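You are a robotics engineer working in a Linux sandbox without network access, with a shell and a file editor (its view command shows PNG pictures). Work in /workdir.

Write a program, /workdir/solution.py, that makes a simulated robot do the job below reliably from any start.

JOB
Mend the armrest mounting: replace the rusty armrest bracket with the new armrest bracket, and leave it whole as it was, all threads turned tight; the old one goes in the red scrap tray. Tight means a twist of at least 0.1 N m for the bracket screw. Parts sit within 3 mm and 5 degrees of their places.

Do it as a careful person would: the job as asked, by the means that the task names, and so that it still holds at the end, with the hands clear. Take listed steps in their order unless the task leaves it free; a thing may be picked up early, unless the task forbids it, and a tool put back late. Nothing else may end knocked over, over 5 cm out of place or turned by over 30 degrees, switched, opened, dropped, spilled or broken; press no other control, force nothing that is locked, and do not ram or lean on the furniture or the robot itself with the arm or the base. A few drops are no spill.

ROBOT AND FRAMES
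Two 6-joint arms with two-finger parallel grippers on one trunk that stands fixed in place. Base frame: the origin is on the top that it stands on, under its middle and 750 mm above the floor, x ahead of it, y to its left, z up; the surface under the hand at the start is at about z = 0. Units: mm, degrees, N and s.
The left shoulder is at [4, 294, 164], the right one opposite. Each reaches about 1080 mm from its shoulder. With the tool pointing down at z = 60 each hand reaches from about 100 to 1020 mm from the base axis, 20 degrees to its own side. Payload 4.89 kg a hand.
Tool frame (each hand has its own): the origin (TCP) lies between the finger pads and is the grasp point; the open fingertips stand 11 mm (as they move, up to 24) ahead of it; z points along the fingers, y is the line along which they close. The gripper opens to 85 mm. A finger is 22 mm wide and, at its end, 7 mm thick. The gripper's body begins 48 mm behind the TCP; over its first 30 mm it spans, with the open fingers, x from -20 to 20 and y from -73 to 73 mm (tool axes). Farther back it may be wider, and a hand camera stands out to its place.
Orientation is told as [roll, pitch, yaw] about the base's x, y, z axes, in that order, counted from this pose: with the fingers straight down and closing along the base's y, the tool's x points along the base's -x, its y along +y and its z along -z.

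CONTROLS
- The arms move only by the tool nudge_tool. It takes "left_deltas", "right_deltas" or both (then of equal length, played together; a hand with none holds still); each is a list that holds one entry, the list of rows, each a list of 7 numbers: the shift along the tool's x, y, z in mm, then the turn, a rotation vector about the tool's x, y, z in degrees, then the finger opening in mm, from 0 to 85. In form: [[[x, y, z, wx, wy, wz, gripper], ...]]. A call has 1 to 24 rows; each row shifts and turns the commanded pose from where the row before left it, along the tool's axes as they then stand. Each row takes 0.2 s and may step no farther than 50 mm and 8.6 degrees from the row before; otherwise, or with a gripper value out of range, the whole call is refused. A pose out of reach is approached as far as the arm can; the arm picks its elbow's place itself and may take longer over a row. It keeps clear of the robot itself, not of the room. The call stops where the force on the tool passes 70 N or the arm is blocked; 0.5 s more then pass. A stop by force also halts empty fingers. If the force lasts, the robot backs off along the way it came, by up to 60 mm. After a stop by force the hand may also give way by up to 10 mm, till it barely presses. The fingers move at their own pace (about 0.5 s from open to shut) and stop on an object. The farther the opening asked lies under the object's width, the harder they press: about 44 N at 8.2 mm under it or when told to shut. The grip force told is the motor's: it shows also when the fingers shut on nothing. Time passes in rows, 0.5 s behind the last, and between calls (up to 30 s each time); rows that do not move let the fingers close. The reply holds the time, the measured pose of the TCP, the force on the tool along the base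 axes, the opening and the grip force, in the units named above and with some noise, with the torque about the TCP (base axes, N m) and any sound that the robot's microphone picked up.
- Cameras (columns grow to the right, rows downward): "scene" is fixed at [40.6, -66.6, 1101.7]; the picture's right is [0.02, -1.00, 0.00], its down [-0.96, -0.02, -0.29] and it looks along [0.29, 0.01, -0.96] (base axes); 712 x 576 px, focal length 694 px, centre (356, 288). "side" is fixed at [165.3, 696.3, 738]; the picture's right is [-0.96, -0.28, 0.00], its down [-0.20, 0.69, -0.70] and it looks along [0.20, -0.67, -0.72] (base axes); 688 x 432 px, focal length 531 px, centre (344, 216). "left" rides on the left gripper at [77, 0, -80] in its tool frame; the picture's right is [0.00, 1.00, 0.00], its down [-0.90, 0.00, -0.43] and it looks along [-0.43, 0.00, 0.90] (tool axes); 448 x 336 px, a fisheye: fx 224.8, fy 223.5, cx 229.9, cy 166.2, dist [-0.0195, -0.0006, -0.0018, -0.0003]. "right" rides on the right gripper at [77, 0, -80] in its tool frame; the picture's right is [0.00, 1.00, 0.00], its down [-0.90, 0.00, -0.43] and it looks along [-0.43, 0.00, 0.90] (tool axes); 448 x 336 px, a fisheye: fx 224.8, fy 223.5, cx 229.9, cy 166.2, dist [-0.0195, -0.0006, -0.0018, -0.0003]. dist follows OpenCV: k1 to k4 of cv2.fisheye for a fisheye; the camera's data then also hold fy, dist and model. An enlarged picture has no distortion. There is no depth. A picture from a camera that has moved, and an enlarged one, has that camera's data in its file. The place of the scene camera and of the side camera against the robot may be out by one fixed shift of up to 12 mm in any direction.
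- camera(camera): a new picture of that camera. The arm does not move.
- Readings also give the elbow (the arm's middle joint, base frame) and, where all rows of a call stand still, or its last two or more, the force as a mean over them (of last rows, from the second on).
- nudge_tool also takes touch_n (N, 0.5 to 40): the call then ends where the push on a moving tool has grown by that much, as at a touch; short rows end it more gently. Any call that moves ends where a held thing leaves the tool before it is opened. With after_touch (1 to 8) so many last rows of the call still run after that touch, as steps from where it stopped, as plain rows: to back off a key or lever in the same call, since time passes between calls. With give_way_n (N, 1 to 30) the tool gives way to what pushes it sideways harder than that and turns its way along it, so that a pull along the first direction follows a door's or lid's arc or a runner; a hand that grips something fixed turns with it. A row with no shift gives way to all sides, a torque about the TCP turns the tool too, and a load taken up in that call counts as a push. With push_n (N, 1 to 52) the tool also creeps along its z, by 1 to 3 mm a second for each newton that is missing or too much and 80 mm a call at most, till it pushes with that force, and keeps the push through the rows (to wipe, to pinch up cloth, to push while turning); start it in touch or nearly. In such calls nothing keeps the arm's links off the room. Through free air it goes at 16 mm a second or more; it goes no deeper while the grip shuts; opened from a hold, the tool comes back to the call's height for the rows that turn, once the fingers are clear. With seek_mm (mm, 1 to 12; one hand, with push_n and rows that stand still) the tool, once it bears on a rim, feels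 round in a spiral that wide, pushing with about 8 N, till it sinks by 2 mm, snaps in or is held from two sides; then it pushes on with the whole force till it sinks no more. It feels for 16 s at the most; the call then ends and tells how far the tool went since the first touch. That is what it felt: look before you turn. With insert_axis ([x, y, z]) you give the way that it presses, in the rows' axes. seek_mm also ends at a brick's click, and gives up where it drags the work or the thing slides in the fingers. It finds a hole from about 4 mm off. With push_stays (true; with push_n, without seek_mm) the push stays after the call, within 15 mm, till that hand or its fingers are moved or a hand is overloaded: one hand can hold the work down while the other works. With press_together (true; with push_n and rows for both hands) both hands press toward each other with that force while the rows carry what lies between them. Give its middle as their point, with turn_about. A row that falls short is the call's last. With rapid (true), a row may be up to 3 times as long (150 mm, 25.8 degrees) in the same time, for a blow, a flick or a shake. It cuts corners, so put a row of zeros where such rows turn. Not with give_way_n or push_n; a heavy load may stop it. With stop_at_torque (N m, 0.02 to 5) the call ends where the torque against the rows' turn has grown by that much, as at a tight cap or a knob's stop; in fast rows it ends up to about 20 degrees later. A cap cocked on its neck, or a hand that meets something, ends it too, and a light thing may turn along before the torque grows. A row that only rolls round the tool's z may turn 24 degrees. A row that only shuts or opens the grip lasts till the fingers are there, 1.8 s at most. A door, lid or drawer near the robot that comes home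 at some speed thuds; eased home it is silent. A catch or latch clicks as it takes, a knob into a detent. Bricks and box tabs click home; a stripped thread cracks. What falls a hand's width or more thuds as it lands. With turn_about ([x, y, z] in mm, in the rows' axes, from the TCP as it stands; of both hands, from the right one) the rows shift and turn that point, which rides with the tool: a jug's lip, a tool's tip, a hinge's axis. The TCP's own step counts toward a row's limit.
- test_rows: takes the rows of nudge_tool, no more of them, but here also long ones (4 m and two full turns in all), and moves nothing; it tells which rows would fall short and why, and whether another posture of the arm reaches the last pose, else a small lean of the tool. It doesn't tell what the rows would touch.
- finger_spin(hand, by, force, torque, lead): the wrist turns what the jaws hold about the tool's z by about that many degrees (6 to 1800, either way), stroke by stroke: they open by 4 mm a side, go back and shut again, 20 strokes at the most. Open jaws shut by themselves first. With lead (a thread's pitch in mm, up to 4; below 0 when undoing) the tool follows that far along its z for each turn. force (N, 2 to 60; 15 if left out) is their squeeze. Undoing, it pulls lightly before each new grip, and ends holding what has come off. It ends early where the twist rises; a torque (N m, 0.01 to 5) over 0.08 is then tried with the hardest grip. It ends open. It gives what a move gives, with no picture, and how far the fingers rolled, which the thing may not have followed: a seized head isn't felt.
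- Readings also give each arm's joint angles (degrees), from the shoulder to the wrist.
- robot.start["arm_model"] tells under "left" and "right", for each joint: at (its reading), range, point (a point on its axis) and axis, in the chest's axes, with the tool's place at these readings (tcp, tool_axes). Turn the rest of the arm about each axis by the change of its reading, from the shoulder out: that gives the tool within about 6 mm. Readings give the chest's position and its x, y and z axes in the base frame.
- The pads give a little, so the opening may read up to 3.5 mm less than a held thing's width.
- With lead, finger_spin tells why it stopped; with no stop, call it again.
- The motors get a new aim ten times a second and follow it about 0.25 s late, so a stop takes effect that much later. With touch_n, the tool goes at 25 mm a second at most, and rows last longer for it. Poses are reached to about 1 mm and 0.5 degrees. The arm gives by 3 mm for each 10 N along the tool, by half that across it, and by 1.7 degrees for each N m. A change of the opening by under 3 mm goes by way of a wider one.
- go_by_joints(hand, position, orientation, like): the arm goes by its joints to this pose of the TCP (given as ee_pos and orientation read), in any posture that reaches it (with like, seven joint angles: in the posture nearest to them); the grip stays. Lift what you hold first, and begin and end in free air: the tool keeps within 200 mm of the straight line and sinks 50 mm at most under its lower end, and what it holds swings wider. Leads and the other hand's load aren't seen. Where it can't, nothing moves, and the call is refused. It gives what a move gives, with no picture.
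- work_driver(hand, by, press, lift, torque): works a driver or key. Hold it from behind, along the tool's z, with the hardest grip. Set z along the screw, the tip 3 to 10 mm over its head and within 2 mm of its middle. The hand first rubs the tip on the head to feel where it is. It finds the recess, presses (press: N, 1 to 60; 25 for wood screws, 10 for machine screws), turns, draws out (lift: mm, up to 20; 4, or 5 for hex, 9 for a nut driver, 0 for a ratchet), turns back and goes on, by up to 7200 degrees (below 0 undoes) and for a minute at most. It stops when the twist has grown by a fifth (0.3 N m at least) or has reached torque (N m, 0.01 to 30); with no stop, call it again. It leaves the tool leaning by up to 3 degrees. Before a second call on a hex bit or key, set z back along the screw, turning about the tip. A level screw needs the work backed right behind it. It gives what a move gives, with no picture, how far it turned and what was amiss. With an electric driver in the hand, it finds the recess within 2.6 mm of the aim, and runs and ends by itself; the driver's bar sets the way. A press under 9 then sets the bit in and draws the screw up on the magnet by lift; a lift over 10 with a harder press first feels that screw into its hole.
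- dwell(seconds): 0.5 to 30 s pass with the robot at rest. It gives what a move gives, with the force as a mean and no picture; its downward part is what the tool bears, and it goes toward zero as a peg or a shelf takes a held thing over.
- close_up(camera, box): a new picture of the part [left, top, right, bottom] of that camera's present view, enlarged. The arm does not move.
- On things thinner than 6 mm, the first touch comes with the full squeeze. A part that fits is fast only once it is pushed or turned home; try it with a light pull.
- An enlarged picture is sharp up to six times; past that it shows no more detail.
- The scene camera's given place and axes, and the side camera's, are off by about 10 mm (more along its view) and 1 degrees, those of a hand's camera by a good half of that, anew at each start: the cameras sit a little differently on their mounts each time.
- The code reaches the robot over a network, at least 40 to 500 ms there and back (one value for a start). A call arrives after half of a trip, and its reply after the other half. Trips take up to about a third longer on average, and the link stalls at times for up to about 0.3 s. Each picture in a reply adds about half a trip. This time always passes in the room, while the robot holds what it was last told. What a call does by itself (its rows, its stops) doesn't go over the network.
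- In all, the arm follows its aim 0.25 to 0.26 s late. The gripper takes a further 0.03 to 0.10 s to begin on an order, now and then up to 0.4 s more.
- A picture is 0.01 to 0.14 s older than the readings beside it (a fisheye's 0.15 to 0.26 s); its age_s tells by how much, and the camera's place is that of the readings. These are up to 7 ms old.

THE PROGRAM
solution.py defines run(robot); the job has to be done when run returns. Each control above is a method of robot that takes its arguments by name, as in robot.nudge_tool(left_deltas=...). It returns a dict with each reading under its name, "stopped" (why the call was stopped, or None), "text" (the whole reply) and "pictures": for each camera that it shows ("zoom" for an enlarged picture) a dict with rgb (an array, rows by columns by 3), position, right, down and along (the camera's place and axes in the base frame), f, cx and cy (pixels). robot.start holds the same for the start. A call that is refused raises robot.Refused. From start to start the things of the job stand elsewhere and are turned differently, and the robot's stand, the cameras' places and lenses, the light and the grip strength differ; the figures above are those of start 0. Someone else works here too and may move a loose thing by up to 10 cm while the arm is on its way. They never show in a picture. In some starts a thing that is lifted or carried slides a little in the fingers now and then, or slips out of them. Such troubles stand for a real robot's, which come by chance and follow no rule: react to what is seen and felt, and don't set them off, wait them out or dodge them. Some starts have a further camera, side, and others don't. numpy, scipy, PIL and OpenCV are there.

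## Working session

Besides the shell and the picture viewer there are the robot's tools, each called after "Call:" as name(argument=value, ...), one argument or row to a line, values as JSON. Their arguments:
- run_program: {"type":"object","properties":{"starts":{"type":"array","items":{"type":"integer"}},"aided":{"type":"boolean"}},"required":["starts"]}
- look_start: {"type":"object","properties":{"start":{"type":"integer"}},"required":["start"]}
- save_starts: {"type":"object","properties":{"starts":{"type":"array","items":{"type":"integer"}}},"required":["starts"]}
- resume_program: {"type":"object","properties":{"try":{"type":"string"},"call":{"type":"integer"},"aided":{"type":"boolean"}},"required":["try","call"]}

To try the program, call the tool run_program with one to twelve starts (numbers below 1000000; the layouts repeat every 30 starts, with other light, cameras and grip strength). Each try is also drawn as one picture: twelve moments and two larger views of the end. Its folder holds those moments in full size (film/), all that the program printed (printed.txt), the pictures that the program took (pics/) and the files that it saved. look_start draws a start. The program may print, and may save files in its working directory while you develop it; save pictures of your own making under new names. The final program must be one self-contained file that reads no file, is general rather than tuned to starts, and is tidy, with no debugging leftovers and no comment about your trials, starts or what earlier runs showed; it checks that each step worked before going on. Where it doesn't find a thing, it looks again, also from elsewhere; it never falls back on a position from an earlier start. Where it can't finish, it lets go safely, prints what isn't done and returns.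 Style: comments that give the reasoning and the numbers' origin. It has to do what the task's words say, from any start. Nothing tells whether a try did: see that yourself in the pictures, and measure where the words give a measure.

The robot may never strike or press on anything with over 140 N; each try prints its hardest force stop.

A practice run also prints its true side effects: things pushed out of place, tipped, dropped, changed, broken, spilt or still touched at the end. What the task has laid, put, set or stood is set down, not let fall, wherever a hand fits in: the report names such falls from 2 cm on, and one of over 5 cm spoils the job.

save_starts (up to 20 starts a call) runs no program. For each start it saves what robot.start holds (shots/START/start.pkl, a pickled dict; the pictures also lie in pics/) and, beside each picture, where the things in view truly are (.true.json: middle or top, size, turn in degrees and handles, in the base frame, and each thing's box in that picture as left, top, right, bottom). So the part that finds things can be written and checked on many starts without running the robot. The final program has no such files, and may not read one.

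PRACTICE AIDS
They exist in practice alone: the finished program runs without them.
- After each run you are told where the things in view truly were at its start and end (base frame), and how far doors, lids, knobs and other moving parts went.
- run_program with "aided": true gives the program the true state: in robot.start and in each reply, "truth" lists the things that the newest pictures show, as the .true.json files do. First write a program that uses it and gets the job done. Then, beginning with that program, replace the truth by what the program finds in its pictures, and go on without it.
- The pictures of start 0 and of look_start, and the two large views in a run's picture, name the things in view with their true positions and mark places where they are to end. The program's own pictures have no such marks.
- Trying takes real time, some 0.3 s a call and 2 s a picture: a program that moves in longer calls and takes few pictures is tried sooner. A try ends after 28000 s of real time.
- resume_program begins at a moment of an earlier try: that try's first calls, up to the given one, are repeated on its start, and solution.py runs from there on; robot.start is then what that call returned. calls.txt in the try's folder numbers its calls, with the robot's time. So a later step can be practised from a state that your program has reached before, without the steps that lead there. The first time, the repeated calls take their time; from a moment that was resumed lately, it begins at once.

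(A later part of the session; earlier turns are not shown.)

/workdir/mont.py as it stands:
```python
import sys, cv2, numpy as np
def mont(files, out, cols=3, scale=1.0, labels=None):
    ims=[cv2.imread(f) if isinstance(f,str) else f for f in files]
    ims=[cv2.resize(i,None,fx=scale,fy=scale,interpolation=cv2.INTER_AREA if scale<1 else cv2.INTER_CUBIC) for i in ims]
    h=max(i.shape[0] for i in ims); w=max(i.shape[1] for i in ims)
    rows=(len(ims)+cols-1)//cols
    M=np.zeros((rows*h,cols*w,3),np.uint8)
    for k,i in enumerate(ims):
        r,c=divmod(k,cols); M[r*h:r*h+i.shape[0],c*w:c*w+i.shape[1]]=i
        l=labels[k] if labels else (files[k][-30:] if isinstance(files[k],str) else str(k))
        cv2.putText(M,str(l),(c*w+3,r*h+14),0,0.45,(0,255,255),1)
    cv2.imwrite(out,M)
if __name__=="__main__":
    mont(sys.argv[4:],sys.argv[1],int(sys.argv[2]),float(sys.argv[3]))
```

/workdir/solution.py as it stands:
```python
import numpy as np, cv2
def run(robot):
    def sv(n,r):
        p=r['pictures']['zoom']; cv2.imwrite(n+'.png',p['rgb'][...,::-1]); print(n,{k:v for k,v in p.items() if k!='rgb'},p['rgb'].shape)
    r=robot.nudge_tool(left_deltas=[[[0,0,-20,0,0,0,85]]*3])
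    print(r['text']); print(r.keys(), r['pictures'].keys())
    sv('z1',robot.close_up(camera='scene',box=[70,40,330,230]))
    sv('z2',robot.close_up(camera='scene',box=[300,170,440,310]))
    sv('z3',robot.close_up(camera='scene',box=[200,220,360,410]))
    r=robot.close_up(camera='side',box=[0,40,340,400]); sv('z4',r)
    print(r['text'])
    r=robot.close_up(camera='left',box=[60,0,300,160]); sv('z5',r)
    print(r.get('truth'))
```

View /workdir/v/a.png

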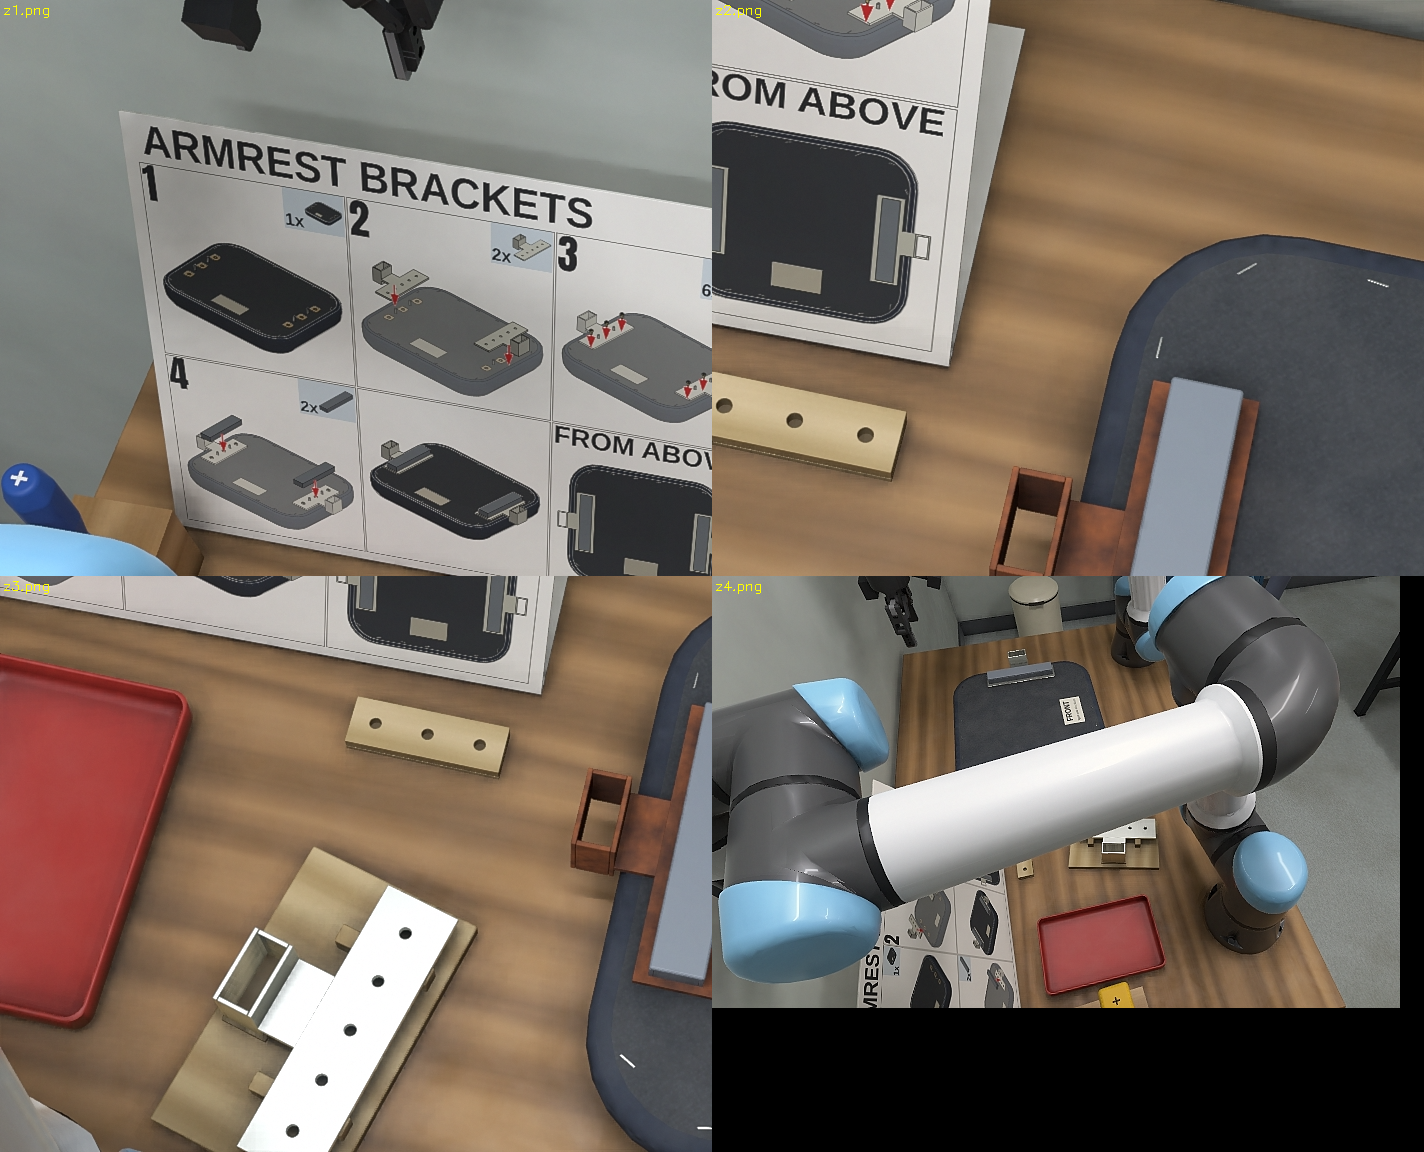

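```bash
cd /workdir; cat > lib0.py <<'E'
import numpy as np, cv2, pickle
from scipy.spatial.transform import Rotation as Rot
R0=np.diag([-1.,1.,-1.])
def rpy(r,p,y): return Rot.from_euler('xyz',[r,p,y],degrees=True).as_matrix()@R0
def down(y): return rpy(0,0,y)
class Bot:
    def __init__(s,robot):
        s.r=robot; s.last=robot.start; s.gap={h:85. for h in('left','right')}; s.n=0; s.log=[]
        for h in s.gap:
            s.gap[h]=0. if robot.start[h+'_gripper_force']>5 else min(85.,robot.start[h+'_finger_gap'])
        s.truth=robot.start.get('truth')
    def call(s,name,**k):
        r=getattr(s.r,name)(**k)
        if 'left_ee_pos' in r: s.last=r
        if r.get('truth'): s.truth=r['truth']
        return r
    def pose(s,h): return np.array(s.last[h+'_ee_pos']),rpy(*s.last[h+'_orientation'])
    def st(s,h,tag=''):
        l=s.last; print(tag,'t',l['t'],l[h+'_ee_pos'],l[h+'_orientation'],'F',l[h+'_wrist_force'],'T',l[h+'_ft_torque'],'gap',l[h+'_finger_gap'],l[h+'_gripper_force'],'stop:',l['stopped'])
    def extra(s,r):
        for l in r['text'].split('\n'):
            if not l.startswith(('t:','left_','right_','chest','left joints','right joints')): print('   >',l)
    def rows(s,h,p,R,step=40,astep=8):
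        p0,Ra=s.pose(h); p=p0 if p is None else np.array(p,float); R=Ra if R is None else R
        w=Rot.from_matrix(Ra.T@R).as_rotvec(degrees=True)
        n=max(1,int(np.ceil(max(np.linalg.norm(p-p0)/step,np.linalg.norm(w)/astep))))
        out=[]
        for k in range(n):
            Rk=Ra@Rot.from_rotvec(w*k/n,degrees=True).as_matrix()
            out.append([*map(float,Rk.T@(p-p0)/n),*map(float,w/n),float(s.gap[h])])
        return out
    def move(s,h,p=None,R=None,gap=None,step=40,astep=8,**k):
        if gap is not None: s.gap[h]=gap
        rows=s.rows(h,p,R,step,astep)
        for i in range(0,len(rows),24):
            r=s.call('nudge_tool',**{h+'_deltas':[rows[i:i+24]]},**k)
            if r['stopped']: print('STOP',r['stopped']); break
        return r
    def rel(s,h,d,**k):
        p,R=s.pose(h); rows=[[*map(float,R.T@np.array(d,float)/k.get('n',1)),0,0,0,s.gap[h]]]*k.pop('n',1)
        return s.call('nudge_tool',**{h+'_deltas':[rows]},**k)
    def grip(s,h,g,n=1):
        s.gap[h]=g; return s.call('nudge_tool',**{h+'_deltas':[[[0,0,0,0,0,0,g]]*n]})
    def save(s,name,p):
        cv2.imwrite(name+'.png',p['rgb'][...,::-1]); pickle.dump(dict(p,last={k:v for k,v in s.last.items() if k!='pictures'},truth=s.truth),open(name+'.pkl','wb'))
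    def cam(s,c,name):
        r=s.call('camera',camera=c); p=r['pictures'][c]; s.save(name,p); return p
    def zoom(s,c,box,name):
        r=s.call('close_up',camera=c,box=[int(b) for b in box]); p=r['pictures']['zoom']; s.save(name,p); return p
    def thing(s,name,near=None):
        c=[t for t in s.truth if t['name']==name]
        if near is not None: c.sort(key=lambda t:np.linalg.norm(np.array(t['centre'][:2])-near[:2]))
        return c[0]
    def hand_cam(s,h):
        p,R=s.pose(h); return p+R@[77,0,-80],R@np.array([[0,1,0],[-.9024,0,-.4308],[-.4308,0,.9024]]).T
    def zoom_at(s,h,P,half,name):
        c,A=s.hand_cam(h); q=A.T@(np.array(P,float)-c); th=np.arctan2(np.hypot(q[0],q[1]),q[2]); th*=1-.0195*th*th
        d=q[:2]/max(1e-9,np.hypot(q[0],q[1]))*th*224.5+[229.9,166.2]
        return s.zoom(h,[max(0,d[0]-half),max(0,d[1]-half),min(447,d[0]+half),min(335,d[1]+half)],name)
E
cat > e1.py <<'E'
def run(robot):
    b=Bot(robot); L='left'
    b.st(L)
    for i in range(3): b.grip(L,85); b.st(L,'null')
    b.move(L,[420,-95,330],down(0)); b.st(L)
    b.move(L,[420,-95,170],down(0)); b.st(L)
    b.cam(L,'a0'); b.zoom_at(L,[405,-85,85],90,'a1')
    b.move(L,[405,-60,170],down(-90)); b.st(L)
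    b.cam(L,'a2'); b.zoom_at(L,[405,-85,85],90,'a3')
    b.move(L,[400,60,300],down(0)); b.st(L)
    b.move(L,[300,400,330],down(0)); b.st(L)
    b.cam(L,'a4')
    b.move(L,[280,340,300],down(105)); b.st(L)
    b.cam(L,'a5'); b.zoom_at(L,[263,429,130],70,'a6')
    b.zoom('side',[240,330,400,431],'a7')
    print(b.last['text'])
E
cat lib0.py e1.py > solution.py
```

```text
(no output)
```

Call:
run_program(
  starts=[0],
  aided=true,
)

```text
start 0: the program ran to its end; ended at 19 s after 17 calls; force stops 0; side effects: none; picture: runs/004_start0/film.png
truly, at the start (base frame, mm): armrest bracket middle [304.0, 89.0, 37.0], turned -105.0 degrees; armrest bracket middle [405.0, -430.0, 79.0], turned 90.0 degrees; screw cover middle [405.0, -95.0, 84.0], turned -90.0 degrees; screw cover middle [405.0, -405.0, 84.0], turned -90.0 degrees; rusty armrest bracket middle [405.0, -70.0, 79.0], turned -90.0 degrees; scrap top [243.0, 256.0, 4.0], turned -90.0 degrees; typist seat middle [405.0, -250.0, 43.0], turned -90.0 degrees; seat leaflet middle [628.0, 211.0, 133.0], turned -91.0 degrees; screw block middle [465.0, 90.0, 6.0], turned -90.0 degrees; bracket rest middle [304.0, 89.0, 14.0], turned -105.0 degrees; electric cross screwdriver middle [263.0, 429.0, 159.0], turned 15.0 degrees; cross screwdriver middle [344.0, 450.0, 101.0], turned 15.0 degrees; red scrap tray middle [243.0, 256.0, 13.0], turned -90.0 degrees
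truly, at the end (base frame, mm): armrest bracket middle [304.0, 89.0, 37.0], turned -105.0 degrees; armrest bracket middle [405.0, -430.0, 79.0], turned 90.0 degrees; screw cover middle [405.0, -95.0, 84.0], turned -90.0 degrees; screw cover middle [405.0, -405.0, 84.0], turned -90.0 degrees; rusty armrest bracket middle [405.0, -70.0, 79.0], turned -90.0 degrees; scrap top [243.0, 256.0, 4.0], turned -90.0 degrees; electric cross screwdriver middle [263.0, 429.0, 159.0], turned 15.0 degrees; way bar (green end pushed in: it drives in; red: o middle [262.0, 433.0, 108.0], slid to -5.0 (shut -5.0, open 5.0); cross screwdriver middle [344.0, 450.0, 101.0], turned 15.0 degrees; tool block middle [304.0, 439.0, 35.0], turned 15.0 degrees; red scrap tray middle [243.0, 256.0, 13.0], turned -90.0 degrees; typist seat middle [405.0, -250.0, 43.0], turned -90.0 degrees; bracket rest middle [304.0, 89.0, 14.0], turned -105.0 degrees; seat leaflet middle [628.0, 211.0, 133.0], turned -91.0 degrees; screw block middle [465.0, 90.0, 6.0], turned -90.0 degrees
truly, parts that move: way bar (green end pushed in: it drives in; red: o slides from -5 (shut) to 5 (open) mm: -5 at the start, -5 to -5 on the way, -5 at the end; electric cross screwdriver shaft turns from 0 (shut) to 360 (open) degrees: 0 at the start, 0 to 0 on the way, 0 at the end
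 t 0.0 [465.2, 93.5, 357.3] [0.0, 0.0, 0.0] F [-0.8, -1.0, 0.7] T [-0.02, 0.01, 0.02] gap 85.3 0.2 stop: None
null t 1.3 [465.2, 93.5, 357.3] [0.0, 0.0, 0.0] F [0.1, 0.0, -0.5] T [-0.03, 0.01, 0.0] gap 85.3 0.0 stop: None
null t 2.1 [465.2, 93.5, 357.3] [0.0, 0.0, 0.0] F [0.0, 0.1, -0.3] T [0.02, 0.0, 0.03] gap 85.3 0.1 stop: None
null t 2.9 [465.2, 93.5, 357.3] [0.0, 0.0, 0.0] F [-0.1, 0.3, 0.1] T [-0.01, 0.01, 0.01] gap 85.3 0.0 stop: None
 t 4.7 [419.6, -94.9, 329.3] [0.1, 0.0, 0.0] F [0.5, -0.2, 0.2] T [0.01, -0.01, 0.02] gap 85.3 0.0 stop: None
 t 6.1 [419.9, -95.3, 172.6] [0.1, 0.1, 0.0] F [0.4, 0.1, -0.3] T [0.02, -0.02, 0.01] gap 85.3 0.1 stop: None
 t 9.4 [406.2, -60.8, 168.4] [0.2, -0.1, -90.0] F [0.9, -0.6, -0.2] T [0.06, -0.02, -0.02] gap 85.3 0.1 stop: None
 t 12.7 [400.1, 61.1, 298.9] [0.0, 0.2, 0.1] F [0.4, 0.0, -0.5] T [-0.02, 0.01, -0.02] gap 85.3 0.1 stop: None
 t 15.1 [298.5, 398.6, 328.7] [-0.3, 0.0, -0.1] F [-0.6, -0.4, 0.4] T [0.03, -0.04, 0.01] gap 85.3 0.0 stop: None
 t 18.7 [281.5, 341.8, 300.5] [0.2, -0.3, 105.0] F [0.2, -0.3, 0.7] T [-0.04, 0.02, 0.03] gap 85.3 0.1 stop: None
t: 18.7
left_ee_pos: [281.5, 341.8, 300.5]
left_orientation: [0.2, -0.3, 105.0]
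left_wrist_force: [0.2, -0.3, 0.7]
left_ft_torque: [-0.04, 0.02, 0.03]
left_finger_gap: 85.3
left_gripper_force: 0.1
left_joint angles: [-14.9, -43.2, 0.0, 123.1, 79.7, 90.3, 90.1]
left_elbow: [-219.9, 337.3, 472.1]
right_ee_pos: [563.9, -345.1, 288.9]
right_orientation: [0.0, 0.0, 0.0]
right_wrist_force: [-0.2, -0.4, 0.9]
right_ft_torque: [0.02, 0.02, 0.0]
right_finger_gap: 85.2
right_gripper_force: 0.1
right_joint angles: [-6.8, 0.5, 0.0, 98.0, 98.5, 90.0, -6.8]
right_elbow: [66.0, -413.7, 588.9]
left joints allow a turn about the tool's z of: [260.0, -80.0]
chest position: [-0.1, -0.1, 164.2]
chest axes: [[1.0, 0.0, 0.0], [0.0, 1.0, 0.0], [0.0, 0.0, 1.0]]
```

```bash
cd /workdir/runs/004_start0; python3 ../../mont.py ../../v/a.png 4 1.0 a0.png a1.png a2.png a3.png a4.png a5.png a6.png
```

```text
(no output)
```

View /workdir/v/a.png

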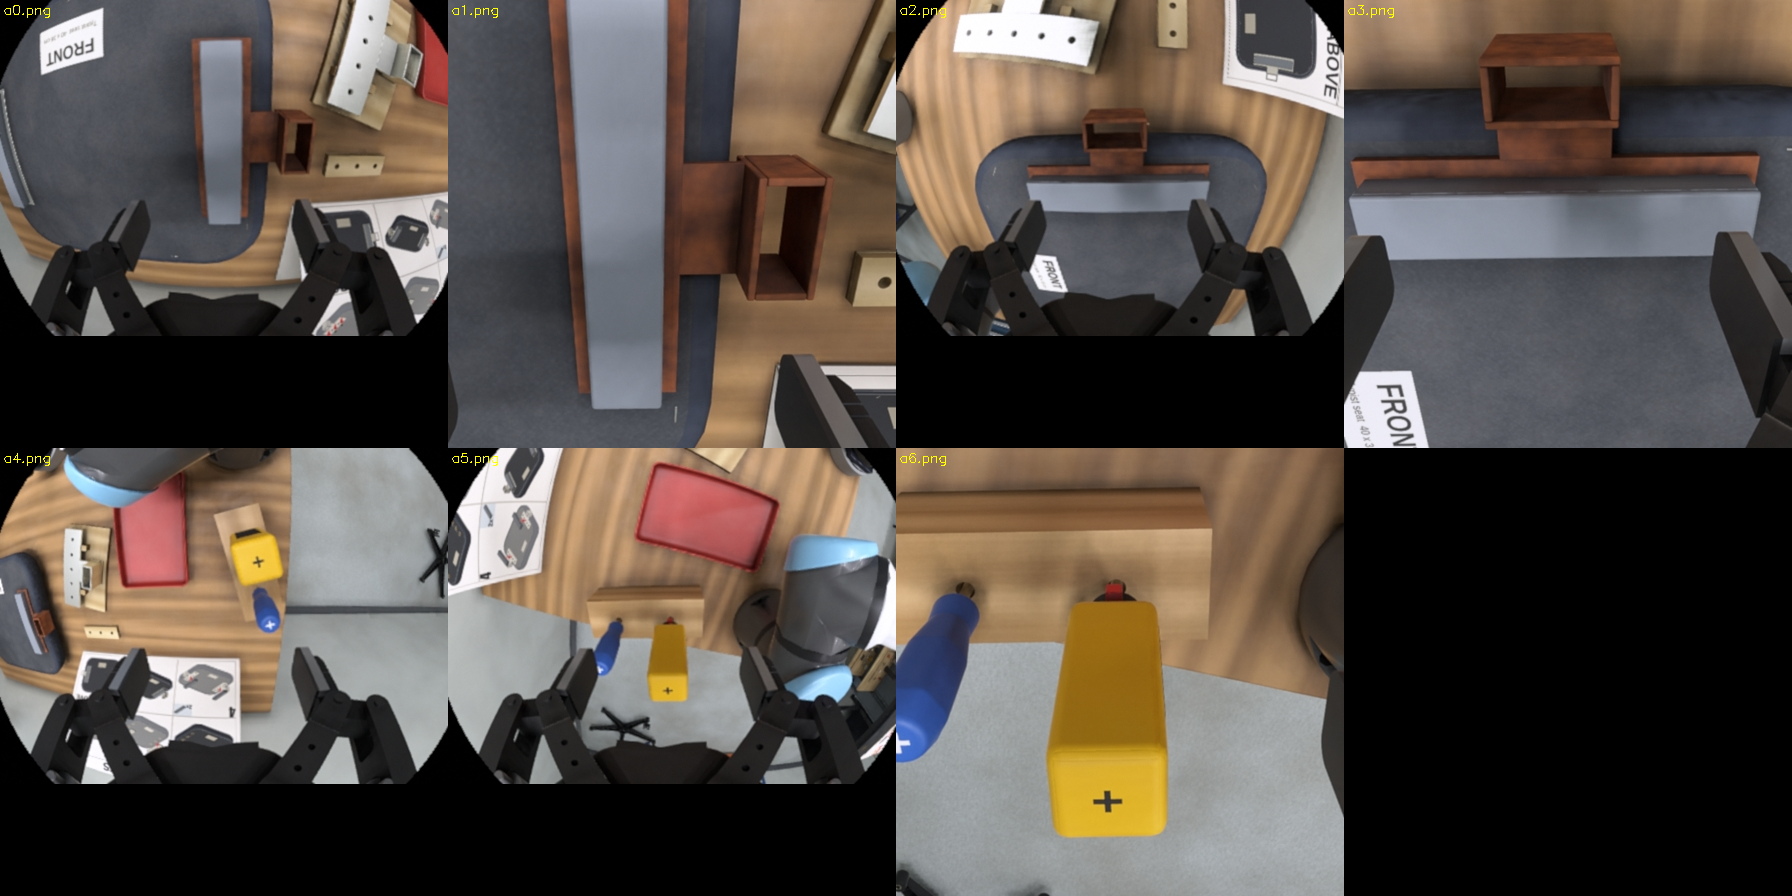

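View /workdir/runs/004_start0/a7.png

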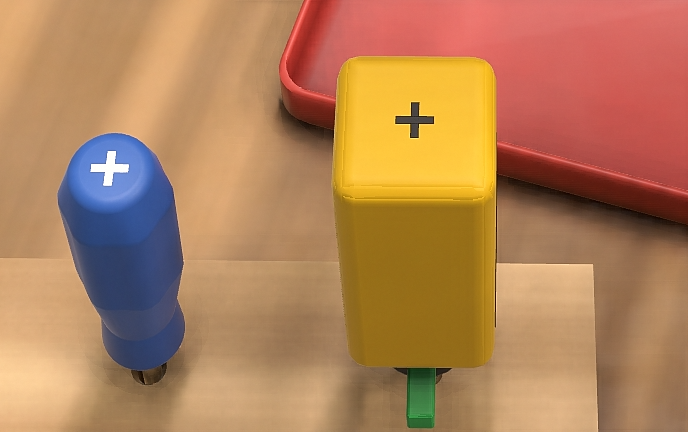

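```bash
cd /workdir; cat > e1.py <<'E'
def run(robot):
    b=Bot(robot); L='left'
    b.move(L,[405,-95,330],down(0)); b.st(L)
    for i in range(2): b.grip(L,85); b.st(L,'null')
    b.move(L,[405,-95,150],down(0),gap=50); b.st(L)
    for i in range(2): b.grip(L,50); b.st(L,'null')
    b.move(L,[405,-95,150],down(0)); b.st(L)
    b.cam(L,'a0')
    b.move(L,[405,-95,99],down(0),step=10,touch_n=6); b.st(L,'down')
    b.grip(L,0); b.st(L,'grip')
    b.cam(L,'a1')
    for i in range(6):
        r=b.rel(L,[0,0,2]); b.st(L,'up'); b.extra(r)
    b.move(L,[405,-95,150],down(0),step=15); b.st(L)
    b.cam(L,'a2')
    b.move(L,[405,-215,150],down(0),step=25); b.st(L)
    b.move(L,[405,-215,105],down(0),step=15); b.st(L)
    r=b.move(L,[405,-215,85],down(0),step=2,touch_n=4); b.st(L,'set'); b.extra(r)
    b.grip(L,50); b.st(L)
    b.move(L,[440,-95,170],down(0),gap=50); b.st(L); b.grip(L,85)
    b.cam(L,'a3'); b.zoom_at(L,[405,-85,78],90,'a4'); b.zoom_at(L,[405,-95,78],30,'a5')
    b.move(L,[405,-100,140],down(-90)); b.st(L)
    b.cam(L,'a6'); b.zoom_at(L,[405,-95,78],50,'a7')
    print(b.truth)
E
cat lib0.py e1.py > solution.py
```

```text
(no output)
```

Call:
run_program(
  starts=[0],
  aided=true,
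)

```text
start 0: the program ran to its end; ended at 32 s after 31 calls; force stops 0; side effects: none; picture: runs/005_start0/film.png
truly, at the start (base frame, mm): armrest bracket middle [304.0, 89.0, 37.0], turned -105.0 degrees; armrest bracket middle [405.0, -430.0, 79.0], turned 90.0 degrees; screw cover middle [405.0, -95.0, 84.0], turned -90.0 degrees; screw cover middle [405.0, -405.0, 84.0], turned -90.0 degrees; rusty armrest bracket middle [405.0, -70.0, 79.0], turned -90.0 degrees; scrap top [243.0, 256.0, 4.0], turned -90.0 degrees; typist seat middle [405.0, -250.0, 43.0], turned -90.0 degrees; seat leaflet middle [628.0, 211.0, 133.0], turned -91.0 degrees; screw block middle [465.0, 90.0, 6.0], turned -90.0 degrees; bracket rest middle [304.0, 89.0, 14.0], turned -105.0 degrees; electric cross screwdriver middle [263.0, 429.0, 159.0], turned 15.0 degrees; cross screwdriver middle [344.0, 450.0, 101.0], turned 15.0 degrees; red scrap tray middle [243.0, 256.0, 13.0], turned -90.0 degrees
truly, at the end (base frame, mm): armrest bracket middle [304.0, 89.0, 37.0], turned -105.0 degrees; armrest bracket middle [405.0, -430.0, 79.0], turned 90.0 degrees; bracket screw middle [339.0, -95.0, 72.0], turned -90.0 degrees; bracket screw middle [405.0, -95.0, 72.0], turned -90.0 degrees; bracket screw middle [471.0, -95.0, 72.0], turned -90.0 degrees; screw cover middle [409.0, -197.0, 79.0], turned -90.0 degrees; screw cover middle [405.0, -405.0, 84.0], turned -90.0 degrees; rusty armrest bracket middle [405.0, -70.0, 79.0], turned -90.0 degrees; scrap top [243.0, 256.0, 4.0], turned -90.0 degrees; typist seat middle [405.0, -250.0, 43.0], turned -90.0 degrees; screw block middle [465.0, 90.0, 6.0], turned -90.0 degrees; bracket rest middle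 [304.0, 89.0, 14.0], turned -105.0 degrees; seat leaflet middle [628.0, 211.0, 133.0], turned -91.0 degrees; red scrap tray middle [243.0, 256.0, 13.0], turned -90.0 degrees
he commanded pose now lies on the row's line, as far along as the tool got
   > stopped in row 8 (left hand): the force on the tool changed by as much as was asked; the commanded pose now lies on the row's line, as far along as the tool got
 t 25.2 [405.1, -215.1, 94.5] [0.0, 0.0, 0.1] F [-0.2, -0.3, 0.8] T [-0.01, 0.0, -0.01] gap 50.9 0.0 stop: None
 t 26.6 [441.9, -94.2, 170.0] [-0.3, 0.0, 0.1] F [1.2, 0.3, -0.3] T [0.0, 0.0, -0.02] gap 50.9 0.1 stop: None
 t 31.2 [404.2, -99.6, 140.1] [-0.1, 0.1, -90.4] F [0.4, -0.6, -0.1] T [-0.02, 0.0, 0.0] gap 85.2 0.0 stop: None
[{'name': 'armrest bracket', 'centre': [304.0, 89.0, 37.0], 'size': [98.0, 176.0, 42.0], 'yaw': -105.0, 'tilt': 0, 'foot_top_z': [16.0, 58.0]}, {'name': 'armrest bracket', 'centre': [405.0, -430.0, 79.0], 'size': [98.0, 176.0, 42.0], 'yaw': 90.0, 'tilt': 0, 'foot_top_z': [58.0, 100.0]}, {'name': 'bracket screw', 'centre': [339.0, -95.0, 72.0], 'size': [11.0, 11.0, 15.0], 'yaw': -90.0, 'tilt': 0, 'foot_top_z': [64.0, 79.0]}, {'name': 'bracket screw', 'centre': [405.0, -95.0, 72.0], 'size': [11.0, 11.0, 15.0], 'yaw': -90.0, 'tilt': 0, 'foot_top_z': [64.0, 79.0]}, {'name': 'bracket screw', 'centre': [471.0, -95.0, 72.0], 'size': [11.0, 11.0, 15.0], 'yaw': -90.0, 'tilt': 0, 'foot_top_z': [64.0, 79.0]}, {'name': 'screw cover', 'centre': [409.0, -197.0, 79.0], 'size': [32.0, 168.0, 17.0], 'yaw': -90.0, 'tilt': 0, 'foot_top_z': [70.0, 87.0]}, {'name': 'screw cover', 'centre': [405.0, -405.0, 84.0], 'size': [32.0, 168.0, 17.0], 'yaw': -90.0, 'tilt': 0, 'foot_top_z': [75.0, 92.0]}, {'name': 'rusty armrest bracket', 'centre': [405.0, -70.0, 79.0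], 'size': [98.0, 176.0, 42.0], 'yaw': -90.0, 'tilt': 0, 'foot_top_z': [58.0, 100.0]}, {'name': 'scrap', 'top': [243.0, 256.0, 4.0], 'size': [134.0, 214.0], 'yaw': -90.0}, {'name': 'typist seat', 'centre': [405.0, -250.0, 43.0], 'size': [400.0, 360.0, 86.0], 'yaw': -90.0, 'tilt': 0, 'foot_top_z': [0.0, 86.0]}, {'name': 'screw block', 'centre': [465.0, 90.0, 6.0], 'size': [100.0, 32.0, 12.0], 'yaw': -90.0, 'tilt': 0, 'foot_top_z': [0.0, 12.0]}, {'name': 'bracket rest', 'centre': [304.0, 89.0, 14.0], 'size': [115.0, 190.0, 28.0], 'yaw': -105.0, 'tilt': 0, 'foot_top_z': [0.0, 28.0]}, {'name': 'seat leaflet', 'centre': [628.0, 211.0, 133.0], 'size': [420.0, 193.0, 265.0], 'yaw': -91.0, 'tilt': 0, 'foot_top_z': [0.0, 265.0]}, {'name': 'red scrap tray', 'centre': [243.0, 256.0, 13.0], 'size': [140.0, 220.0, 25.0], 'yaw': -90.0, 'tilt': 0, 'foot_top_z': [0.0, 25.0]}]
```

```bash
cd /workdir/runs/005_start0; cut -c1-200 printed.txt | head -30; python3 ../../mont.py ../../v/a.png 4 1.0 a0.png a1.png a2.png a3.png a4.png a5.png a6.png a7.png
```

```text
 t 2.4 [405.0, -94.4, 331.0] [0.0, 0.0, 0.0] F [0.1, -0.1, 0.4] T [-0.03, 0.01, 0.0] gap 85.3 0.0 stop: None
null t 3.9 [405.0, -94.3, 331.0] [0.0, 0.0, 0.0] F [0.0, 0.1, -0.3] T [0.02, 0.0, 0.03] gap 85.3 0.1 stop: None
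null t 4.7 [405.0, -94.3, 331.0] [0.0, 0.0, 0.0] F [-0.1, 0.3, 0.1] T [-0.01, 0.01, 0.01] gap 85.3 0.0 stop: None
 t 6.3 [404.5, -95.0, 148.5] [0.0, 0.1, 0.0] F [0.5, -0.2, 0.4] T [0.01, -0.01, 0.02] gap 50.4 0.0 stop: None
null t 7.1 [404.5, -95.0, 148.9] [0.0, 0.0, 0.0] F [0.9, 0.8, 0.5] T [-0.01, 0.01, -0.02] gap 50.4 0.2 stop: None
null t 8.0 [404.5, -95.0, 148.9] [0.0, 0.0, 0.0] F [0.2, -0.1, 0.0] T [-0.02, 0.01, -0.02] gap 50.4 0.0 stop: None
 t 8.8 [405.5, -95.2, 150.1] [0.0, 0.0, 0.0] F [0.6, -0.6, 0.4] T [0.05, 0.04, 0.02] gap 50.4 0.1 stop: None
down t 11.6 [405.3, -95.8, 99.3] [0.0, 0.0, 0.0] F [-0.6, 0.2, -0.4] T [-0.02, 0.01, -0.03] gap 50.4 0.1 stop: None
grip t 12.6 [405.3, -95.4, 99.3] [0.3, 0.0, 0.1] F [-1.6, 3.4, 0.8] T [0.06, 0.0, 0.0] gap 31.7 43.6 stop: None
up t 13.6 [405.3, -95.4, 100.9] [0.3, 0.0, 0.1] F [-0.8, 3.7, -0.5] T [0.06, 0.04, -0.03] gap 31.7 44.0 stop: None
up t 14.4 [405.2, -95.5, 102.8] [0.1, 0.0, 0.1] F [-0.4, 0.8, 0.2] T [0.0, -0.01, -0.02] gap 31.7 43.5 stop: None
up t 15.2 [405.7, -95.2, 104.5] [0.2, 0.1, 0.1] F [-2.3, 1.2, -0.5] T [0.03, 0.06, 0.01] gap 31.7 43.5 stop: None
up t 16.0 [405.4, -95.3, 106.5] [0.3, 0.1, 0.1] F [-0.9, 2.9, -0.9] T [0.06, 0.02, 0.01] gap 31.7 43.5 stop: None
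up t 16.8 [405.6, -95.4, 109.2] [0.1, 0.0, 0.1] F [0.4, 0.6, -0.7] T [-0.01, -0.01, -0.02] gap 31.7 43.6 stop: None
up t 17.6 [405.2, -95.2, 111.5] [0.1, 0.0, 0.1] F [-0.1, -0.4, -0.8] T [-0.02, 0.01, 0.0] gap 31.7 44.3 stop: None
 t 18.8 [404.9, -94.2, 150.6] [0.1, 0.0, 0.1] F [0.2, 0.4, 0.3] T [0.0, 0.0, -0.01] gap 31.7 43.4 stop: None
 t 20.7 [404.4, -216.7, 149.8] [-0.1, 0.0, 0.1] F [0.3, 0.9, 0.0] T [0.02, -0.01, -0.02] gap 31.7 43.9 stop: None
 t 22.0 [404.5, -214.8, 105.0] [-0.1, 0.0, -0.4] F [0.2, -1.0, 0.4] T [0.04, 0.02, -0.03] gap 31.7 44.5 stop: None
STOP stopped in row 8 (left hand): the force on the tool changed by as much as was asked; the commanded pose now lies on the row's line, as far along as the tool got
set t 24.2 [405.0, -214.5, 94.6] [-0.1, 0.0, 0.1] F [-0.9, -0.3, 0.5] T [0.02, -0.06, -0.03] gap 31.7 43.7 stop: stopped in row 8 (left hand): the force on the tool changed by as much as was asked; th
   > stopped in row 8 (left hand): the force on the tool changed by as much as was asked; the commanded pose now lies on the row's line, as far along as the tool got
 t 25.2 [405.1, -215.1, 94.5] [0.0, 0.0, 0.1] F [-0.2, -0.3, 0.8] T [-0.01, 0.0, -0.01] gap 50.9 0.0 stop: None
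 t 26.6 [441.9, -94.2, 170.0] [-0.3, 0.0, 0.1] F [1.2, 0.3, -0.3] T [0.0, 0.0, -0.02] gap 50.9 0.1 stop: None
 t 31.2 [404.2, -99.6, 140.1] [-0.1, 0.1, -90.4] F [0.4, -0.6, -0.1] T [-0.02, 0.0, 0.0] gap 85.2 0.0 stop: None
[{'name': 'armrest bracket', 'centre': [304.0, 89.0, 37.0], 'size': [98.0, 176.0, 42.0], 'yaw': -105.0, 'tilt': 0, 'foot_top_z': [16.0, 58.0]}, {'name': 'armrest bracket', 'centre': [405.0, -430.0, 79
```

View /workdir/v/a.png

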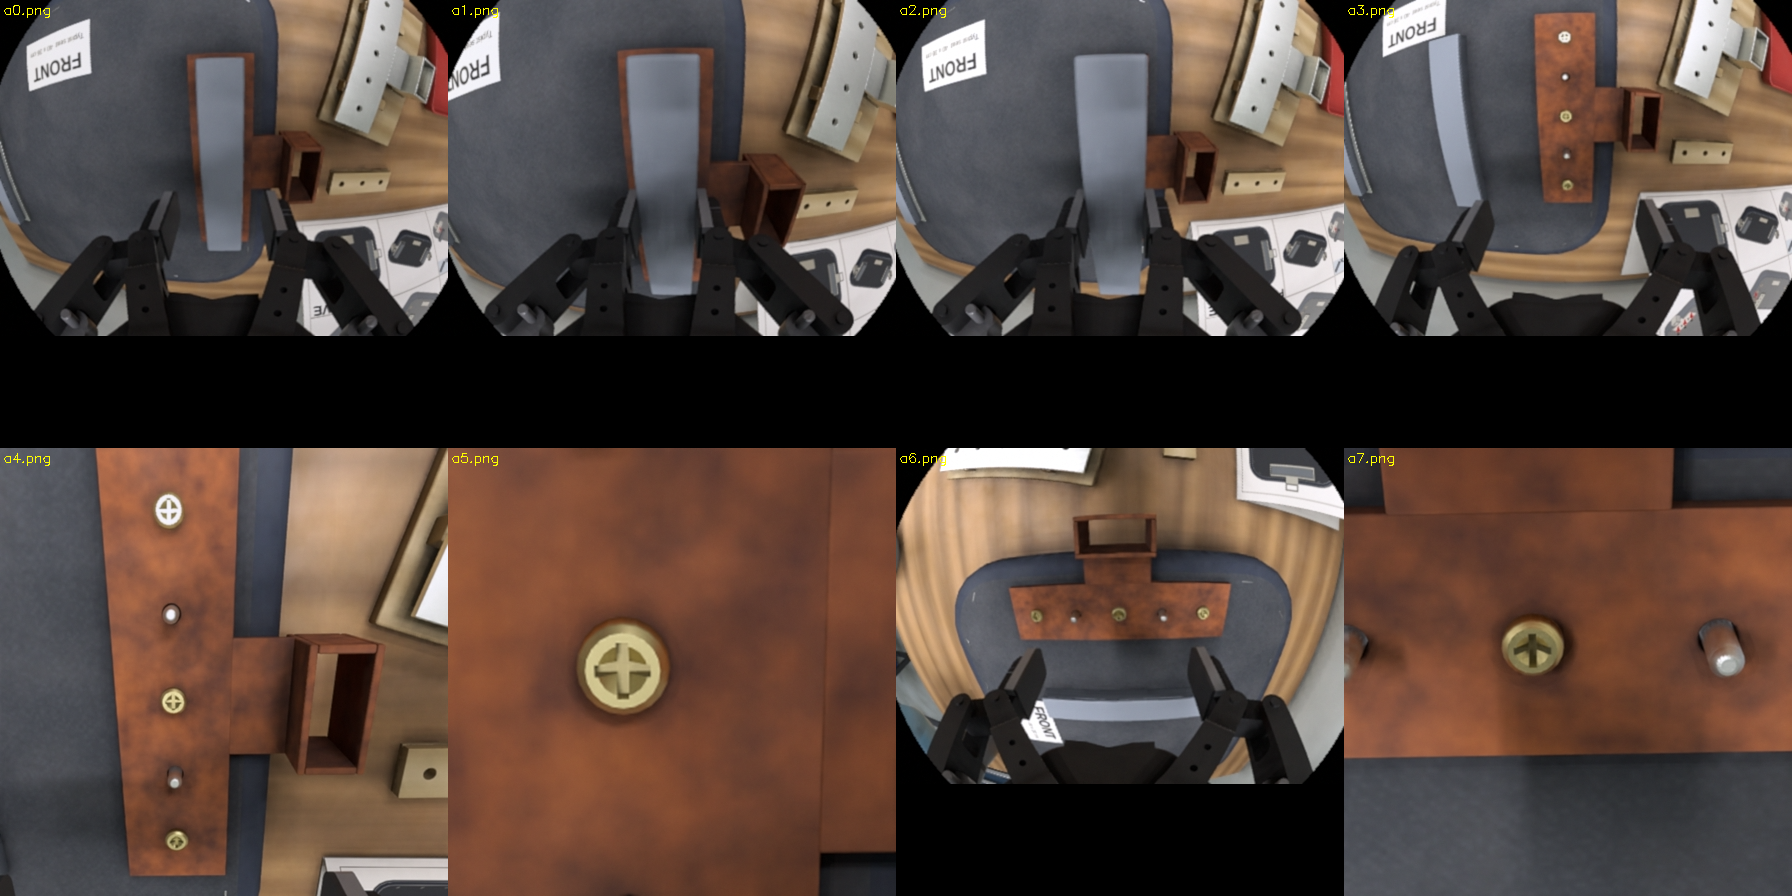

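```bash
cd /workdir; cat >> lib0.py <<'E'
    def goto(s,h,p,R=None,n=2,**k):
        s.move(h,p,R,**k)
        for i in range(n):
            q,Q=s.pose(h)
            if np.linalg.norm(q-p)<.4: break
            s.move(h,p,R)
def look_pose(target,dist,azim,elev):
    """hand pose whose camera looks at target from azim (direction of view) and elev below level"""
    a,e=np.radians([azim,elev]); al=np.array([np.cos(a)*np.cos(e),np.sin(a)*np.cos(e),-np.sin(e)])
    R=rpy(0,-(64.5-elev),azim)
    c=np.array(target,float)-dist*al
    return c-R@[77,0,-80],R
E
cat > e1.py <<'E'
def run(robot):
    b=Bot(robot); L='left'; Rt='right'
    b.move(L,[405,-95,330],down(0))
    b.goto(L,[405,-95,150],down(0),gap=50)
    b.move(L,[405,-95,99],down(0),step=10)
    b.grip(L,0)
    b.move(L,[405,-95,150],down(0),step=15)
    b.move(L,[470,-250,150],down(0),step=25)
    b.move(L,[470,-250,100],down(0),step=15)
    r=b.move(L,[470,-250,85],down(0),step=2,touch_n=4)
    b.grip(L,50); b.move(L,[470,-250,300])
    b.move(L,[263,429,300],down(15),gap=70); b.goto(L,[263,429,250],down(15))
    b.cam(L,'a0')
    b.goto(L,[263,429,188],down(15),step=15); b.st(L)
    b.grip(L,0); b.st(L,'grip')
    b.cam(L,'a1')
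    b.move(L,[263,429,300],down(15),step=15); b.st(L,'lift')
    b.move(L,[405,-95,300],down(0),step=30); b.goto(L,[405,-95,262],down(0),step=15); b.st(L)
    b.cam(L,'a2'); b.zoom_at(L,[405,-95,88],28,'a3')
    p,R=look_pose([405,-95,100],260,90,30); print(p)
    b.move(Rt,p+[0,0,100],R); b.move(Rt,p,R); b.st(Rt)
    b.cam(Rt,'a4'); b.zoom_at(Rt,[405,-95,120],60,'a5');b.zoom_at(Rt,[405,-95,85],28,'a6')
    print([t for t in b.truth if 'lectric' in t['name'] or 'way' in t['name']])
E
cat lib0.py e1.py > solution.py
```

```text
(no output)
```

Call:
run_program(
  starts=[0],
  aided=true,
)

```text
start 0: the program ran to its end; ended at 44 s after 34 calls; force stops 0; side effects: ts drivers power is still touched; picture: runs/006_start0/film.png
truly, at the start (base frame, mm): armrest bracket middle [304.0, 89.0, 37.0], turned -105.0 degrees; armrest bracket middle [405.0, -430.0, 79.0], turned 90.0 degrees; screw cover middle [405.0, -95.0, 84.0], turned -90.0 degrees; screw cover middle [405.0, -405.0, 84.0], turned -90.0 degrees; rusty armrest bracket middle [405.0, -70.0, 79.0], turned -90.0 degrees; scrap top [243.0, 256.0, 4.0], turned -90.0 degrees; typist seat middle [405.0, -250.0, 43.0], turned -90.0 degrees; seat leaflet middle [628.0, 211.0, 133.0], turned -91.0 degrees; screw block middle [465.0, 90.0, 6.0], turned -90.0 degrees; bracket rest middle [304.0, 89.0, 14.0], turned -105.0 degrees; electric cross screwdriver middle [263.0, 429.0, 159.0], turned 15.0 degrees; cross screwdriver middle [344.0, 450.0, 101.0], turned 15.0 degrees; red scrap tray middle [243.0, 256.0, 13.0], turned -90.0 degrees
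truly, at the end (base frame, mm): armrest bracket middle [304.0, 89.0, 37.0], turned -105.0 degrees; armrest bracket middle [405.0, -430.0, 79.0], turned 90.0 degrees; bracket screw middle [339.0, -95.0, 72.0], turned -90.0 degrees; bracket screw middle [405.0, -95.0, 72.0], turned -90.0 degrees; bracket screw middle [471.0, -95.0, 72.0], turned -90.0 degrees; screw cover middle [472.0, -249.0, 79.0], turned -90.0 degrees; screw cover middle [405.0, -405.0, 84.0], turned -90.0 degrees; rusty armrest bracket middle [405.0, -70.0, 79.0], turned -90.0 degrees; scrap top [243.0, 256.0, 4.0], turned -90.0 degrees; electric cross screwdriver middle [406.0, -94.0, 233.0], turned 0.0 degrees; way bar (green end pushed in: it drives in; red: o middle [406.0, -90.0, 182.0], slid to -5.0 (shut -5.0, open 5.0); electric cross screwdriver shaft middle [406.0, -95.0, 129.0], turned to -0.1 degrees (shut 0.0, open 360.0); typist seat middle [405.0, -250.0, 43.0], turned -90.0 degrees; screw block middle [465.0, 90.0, 6.0], turned -90.0 degrees; bracket rest middle [304.0, 89.0, 14.0], turned -105.0 degrees; seat leaflet middle [628.0, 211.0, 133.0], turned -91.0 degrees
truly, parts that move: way bar (green end pushed in: it drives in; red: o slides from -5 (shut) to 5 (open) mm: -5 at the start, -5 to -5 on the way, -5 at the end; electric cross screwdriver shaft turns from 0 (shut) to 360 (open) degrees: 0 at the start, -0.1 to 0 on the way, -0.1 at the end
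STOP stopped in row 6 (left hand): the force on the tool changed by as much as was asked; the commanded pose now lies on the row's line, as far along as the tool got
 t 28.1 [262.3, 427.5, 188.1] [0.1, 0.0, 14.9] F [0.2, 0.2, -0.2] T [-0.04, -0.01, 0.0] gap 70.6 0.1 stop: None
grip t 29.8 [262.3, 427.6, 188.2] [0.1, 0.0, 14.9] F [0.6, 0.3, 1.2] T [0.03, -0.04, 0.0] gap 47.1 41.6 stop: None
lift t 32.1 [264.6, 429.1, 299.3] [0.1, 0.0, 14.9] F [0.0, 0.0, -2.4] T [-0.01, 0.04, 0.01] gap 47.1 41.3 stop: None
 t 39.3 [405.5, -94.6, 261.8] [-0.1, 0.0, 0.1] F [-0.3, 0.1, -4.4] T [-0.01, 0.02, 0.0] gap 47.1 41.5 stop: None
[ 405.         -211.39638951  207.68318515]
 t 43.9 [405.5, -212.6, 207.0] [0.4, -34.4, 89.7] F [-0.2, -0.3, 0.7] T [-0.05, -0.01, 0.01] gap 85.2 0.0 stop: None
[{'name': 'electric cross screwdriver', 'centre': [406.0, -95.0, 233.0], 'size': [42.0, 42.0, 134.0], 'yaw': 0.0, 'tilt': 0, 'foot_top_z': [166.0, 300.0]}, {'name': 'way bar (green end pushed in: it drives in; red: o', 'centre': [406.0, -90.0, 182.0], 'moves': 'slides', 'axis': [0.0, -1.0, 0.0], 'now': -5.0, 'shut_open': [-5.0, 5.0]}, {'name': 'electric cross screwdriver shaft', 'centre': [406.0, -95.0, 129.0], 'moves': 'turns', 'axis': [0.0, 0.0, 1.0], 'pivot': [406.0, -95.0, 80.0], 'now': -0.1, 'shut_open': [0.0, 360.0]}]
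```

```bash
cd /workdir/runs/006_start0; python3 ../../mont.py ../../v/a.png 4 1.0 a0.png a1.png a2.png a3.png a4.png a5.png a6.png; tail -8 calls.txt
```

```text
27 39.3 s nudge_tool
28 39.4 s camera
29 39.6 s close_up
30 42.6 s nudge_tool
31 43.9 s nudge_tool
32 44.0 s camera
33 44.1 s close_up
34 44.2 s close_up
```

View /workdir/v/a.png

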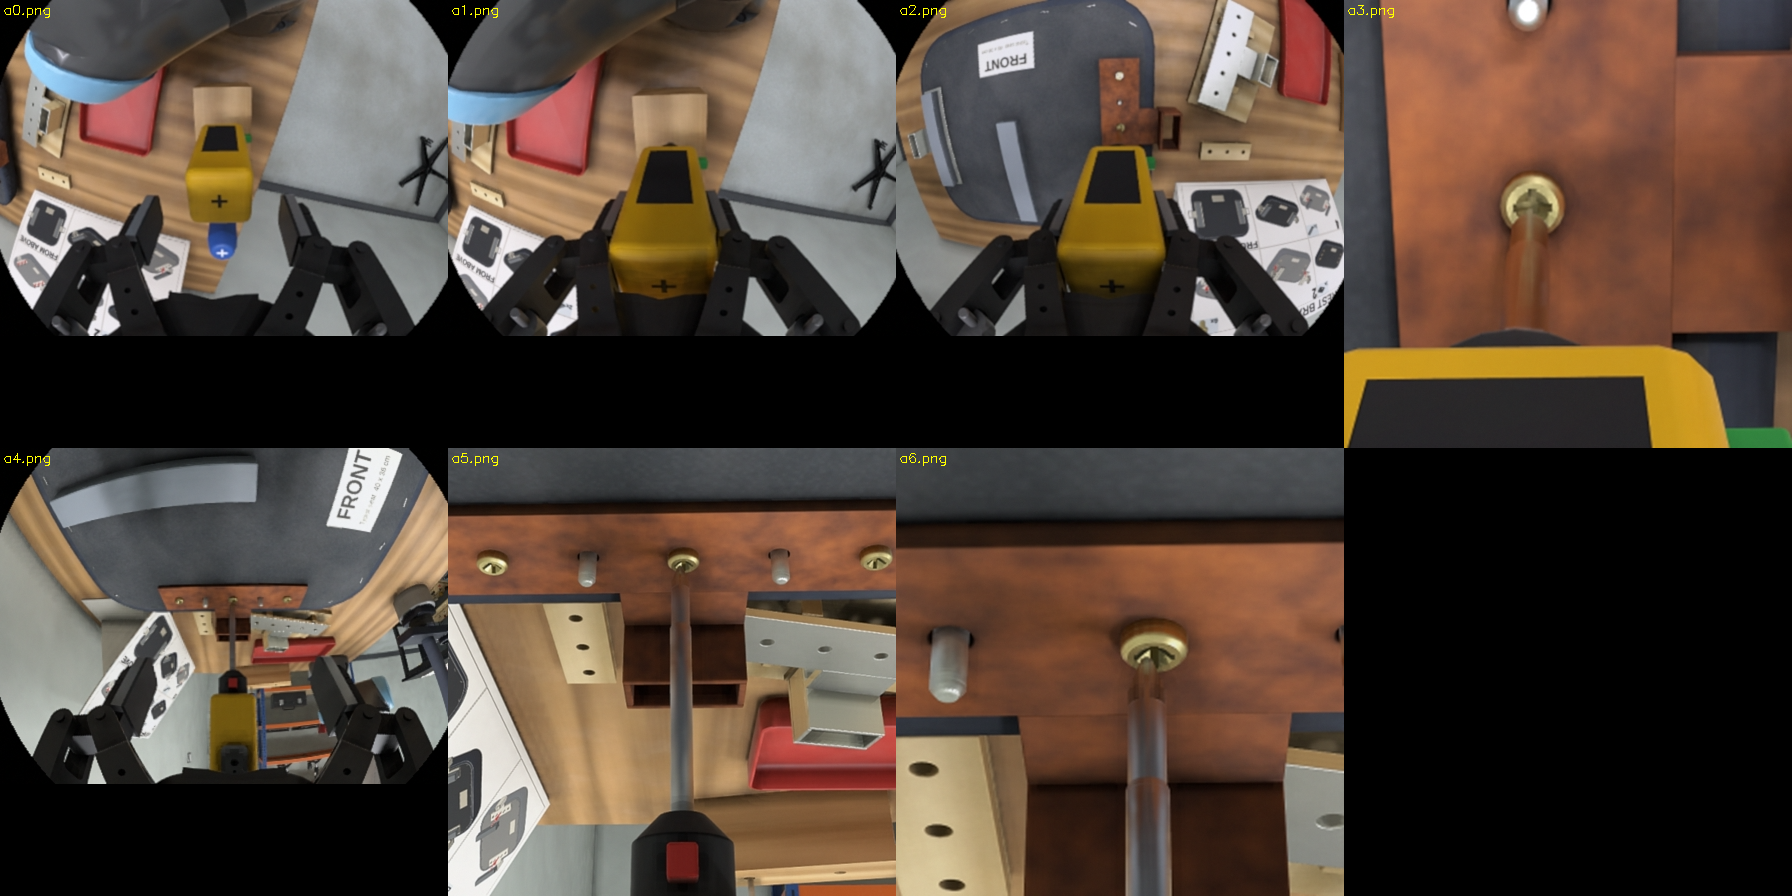

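```bash
cd /workdir; cat > e1.py <<'E'
def scr(b): print('   screws',[(t['centre'],t['tilt'],t['yaw']) for t in b.truth if t['name']=='bracket screw'],[t.get('pivot') for t in b.truth if 'shaft' in t['name']])
def run(robot):
    b=Bot(robot); L='left'; Rt='right'; b.gap[L]=0
    b.goto(L,[405,-95,266],down(0)); b.st(L)
    r=b.call('work_driver',hand=L,by=-3600,press=10); b.st(L,'undo'); b.extra(r)
    b.zoom_at(Rt,[405,-95,90],28,'a0'); scr(b)
    r=b.call('work_driver',hand=L,by=-360,press=5,lift=20); b.st(L,'draw'); b.extra(r)
    b.zoom_at(Rt,[405,-95,100],28,'a1'); scr(b)
    b.zoom_at(L,b.pose(L)[0]-[0,0,185],28,'a2')
    b.rel(L,[0,0,20]); b.st(L)
    b.zoom_at(Rt,[405,-95,110],35,'a3'); scr(b)
E
cat lib0.py e1.py > solution.py
```

```text
(no output)
```

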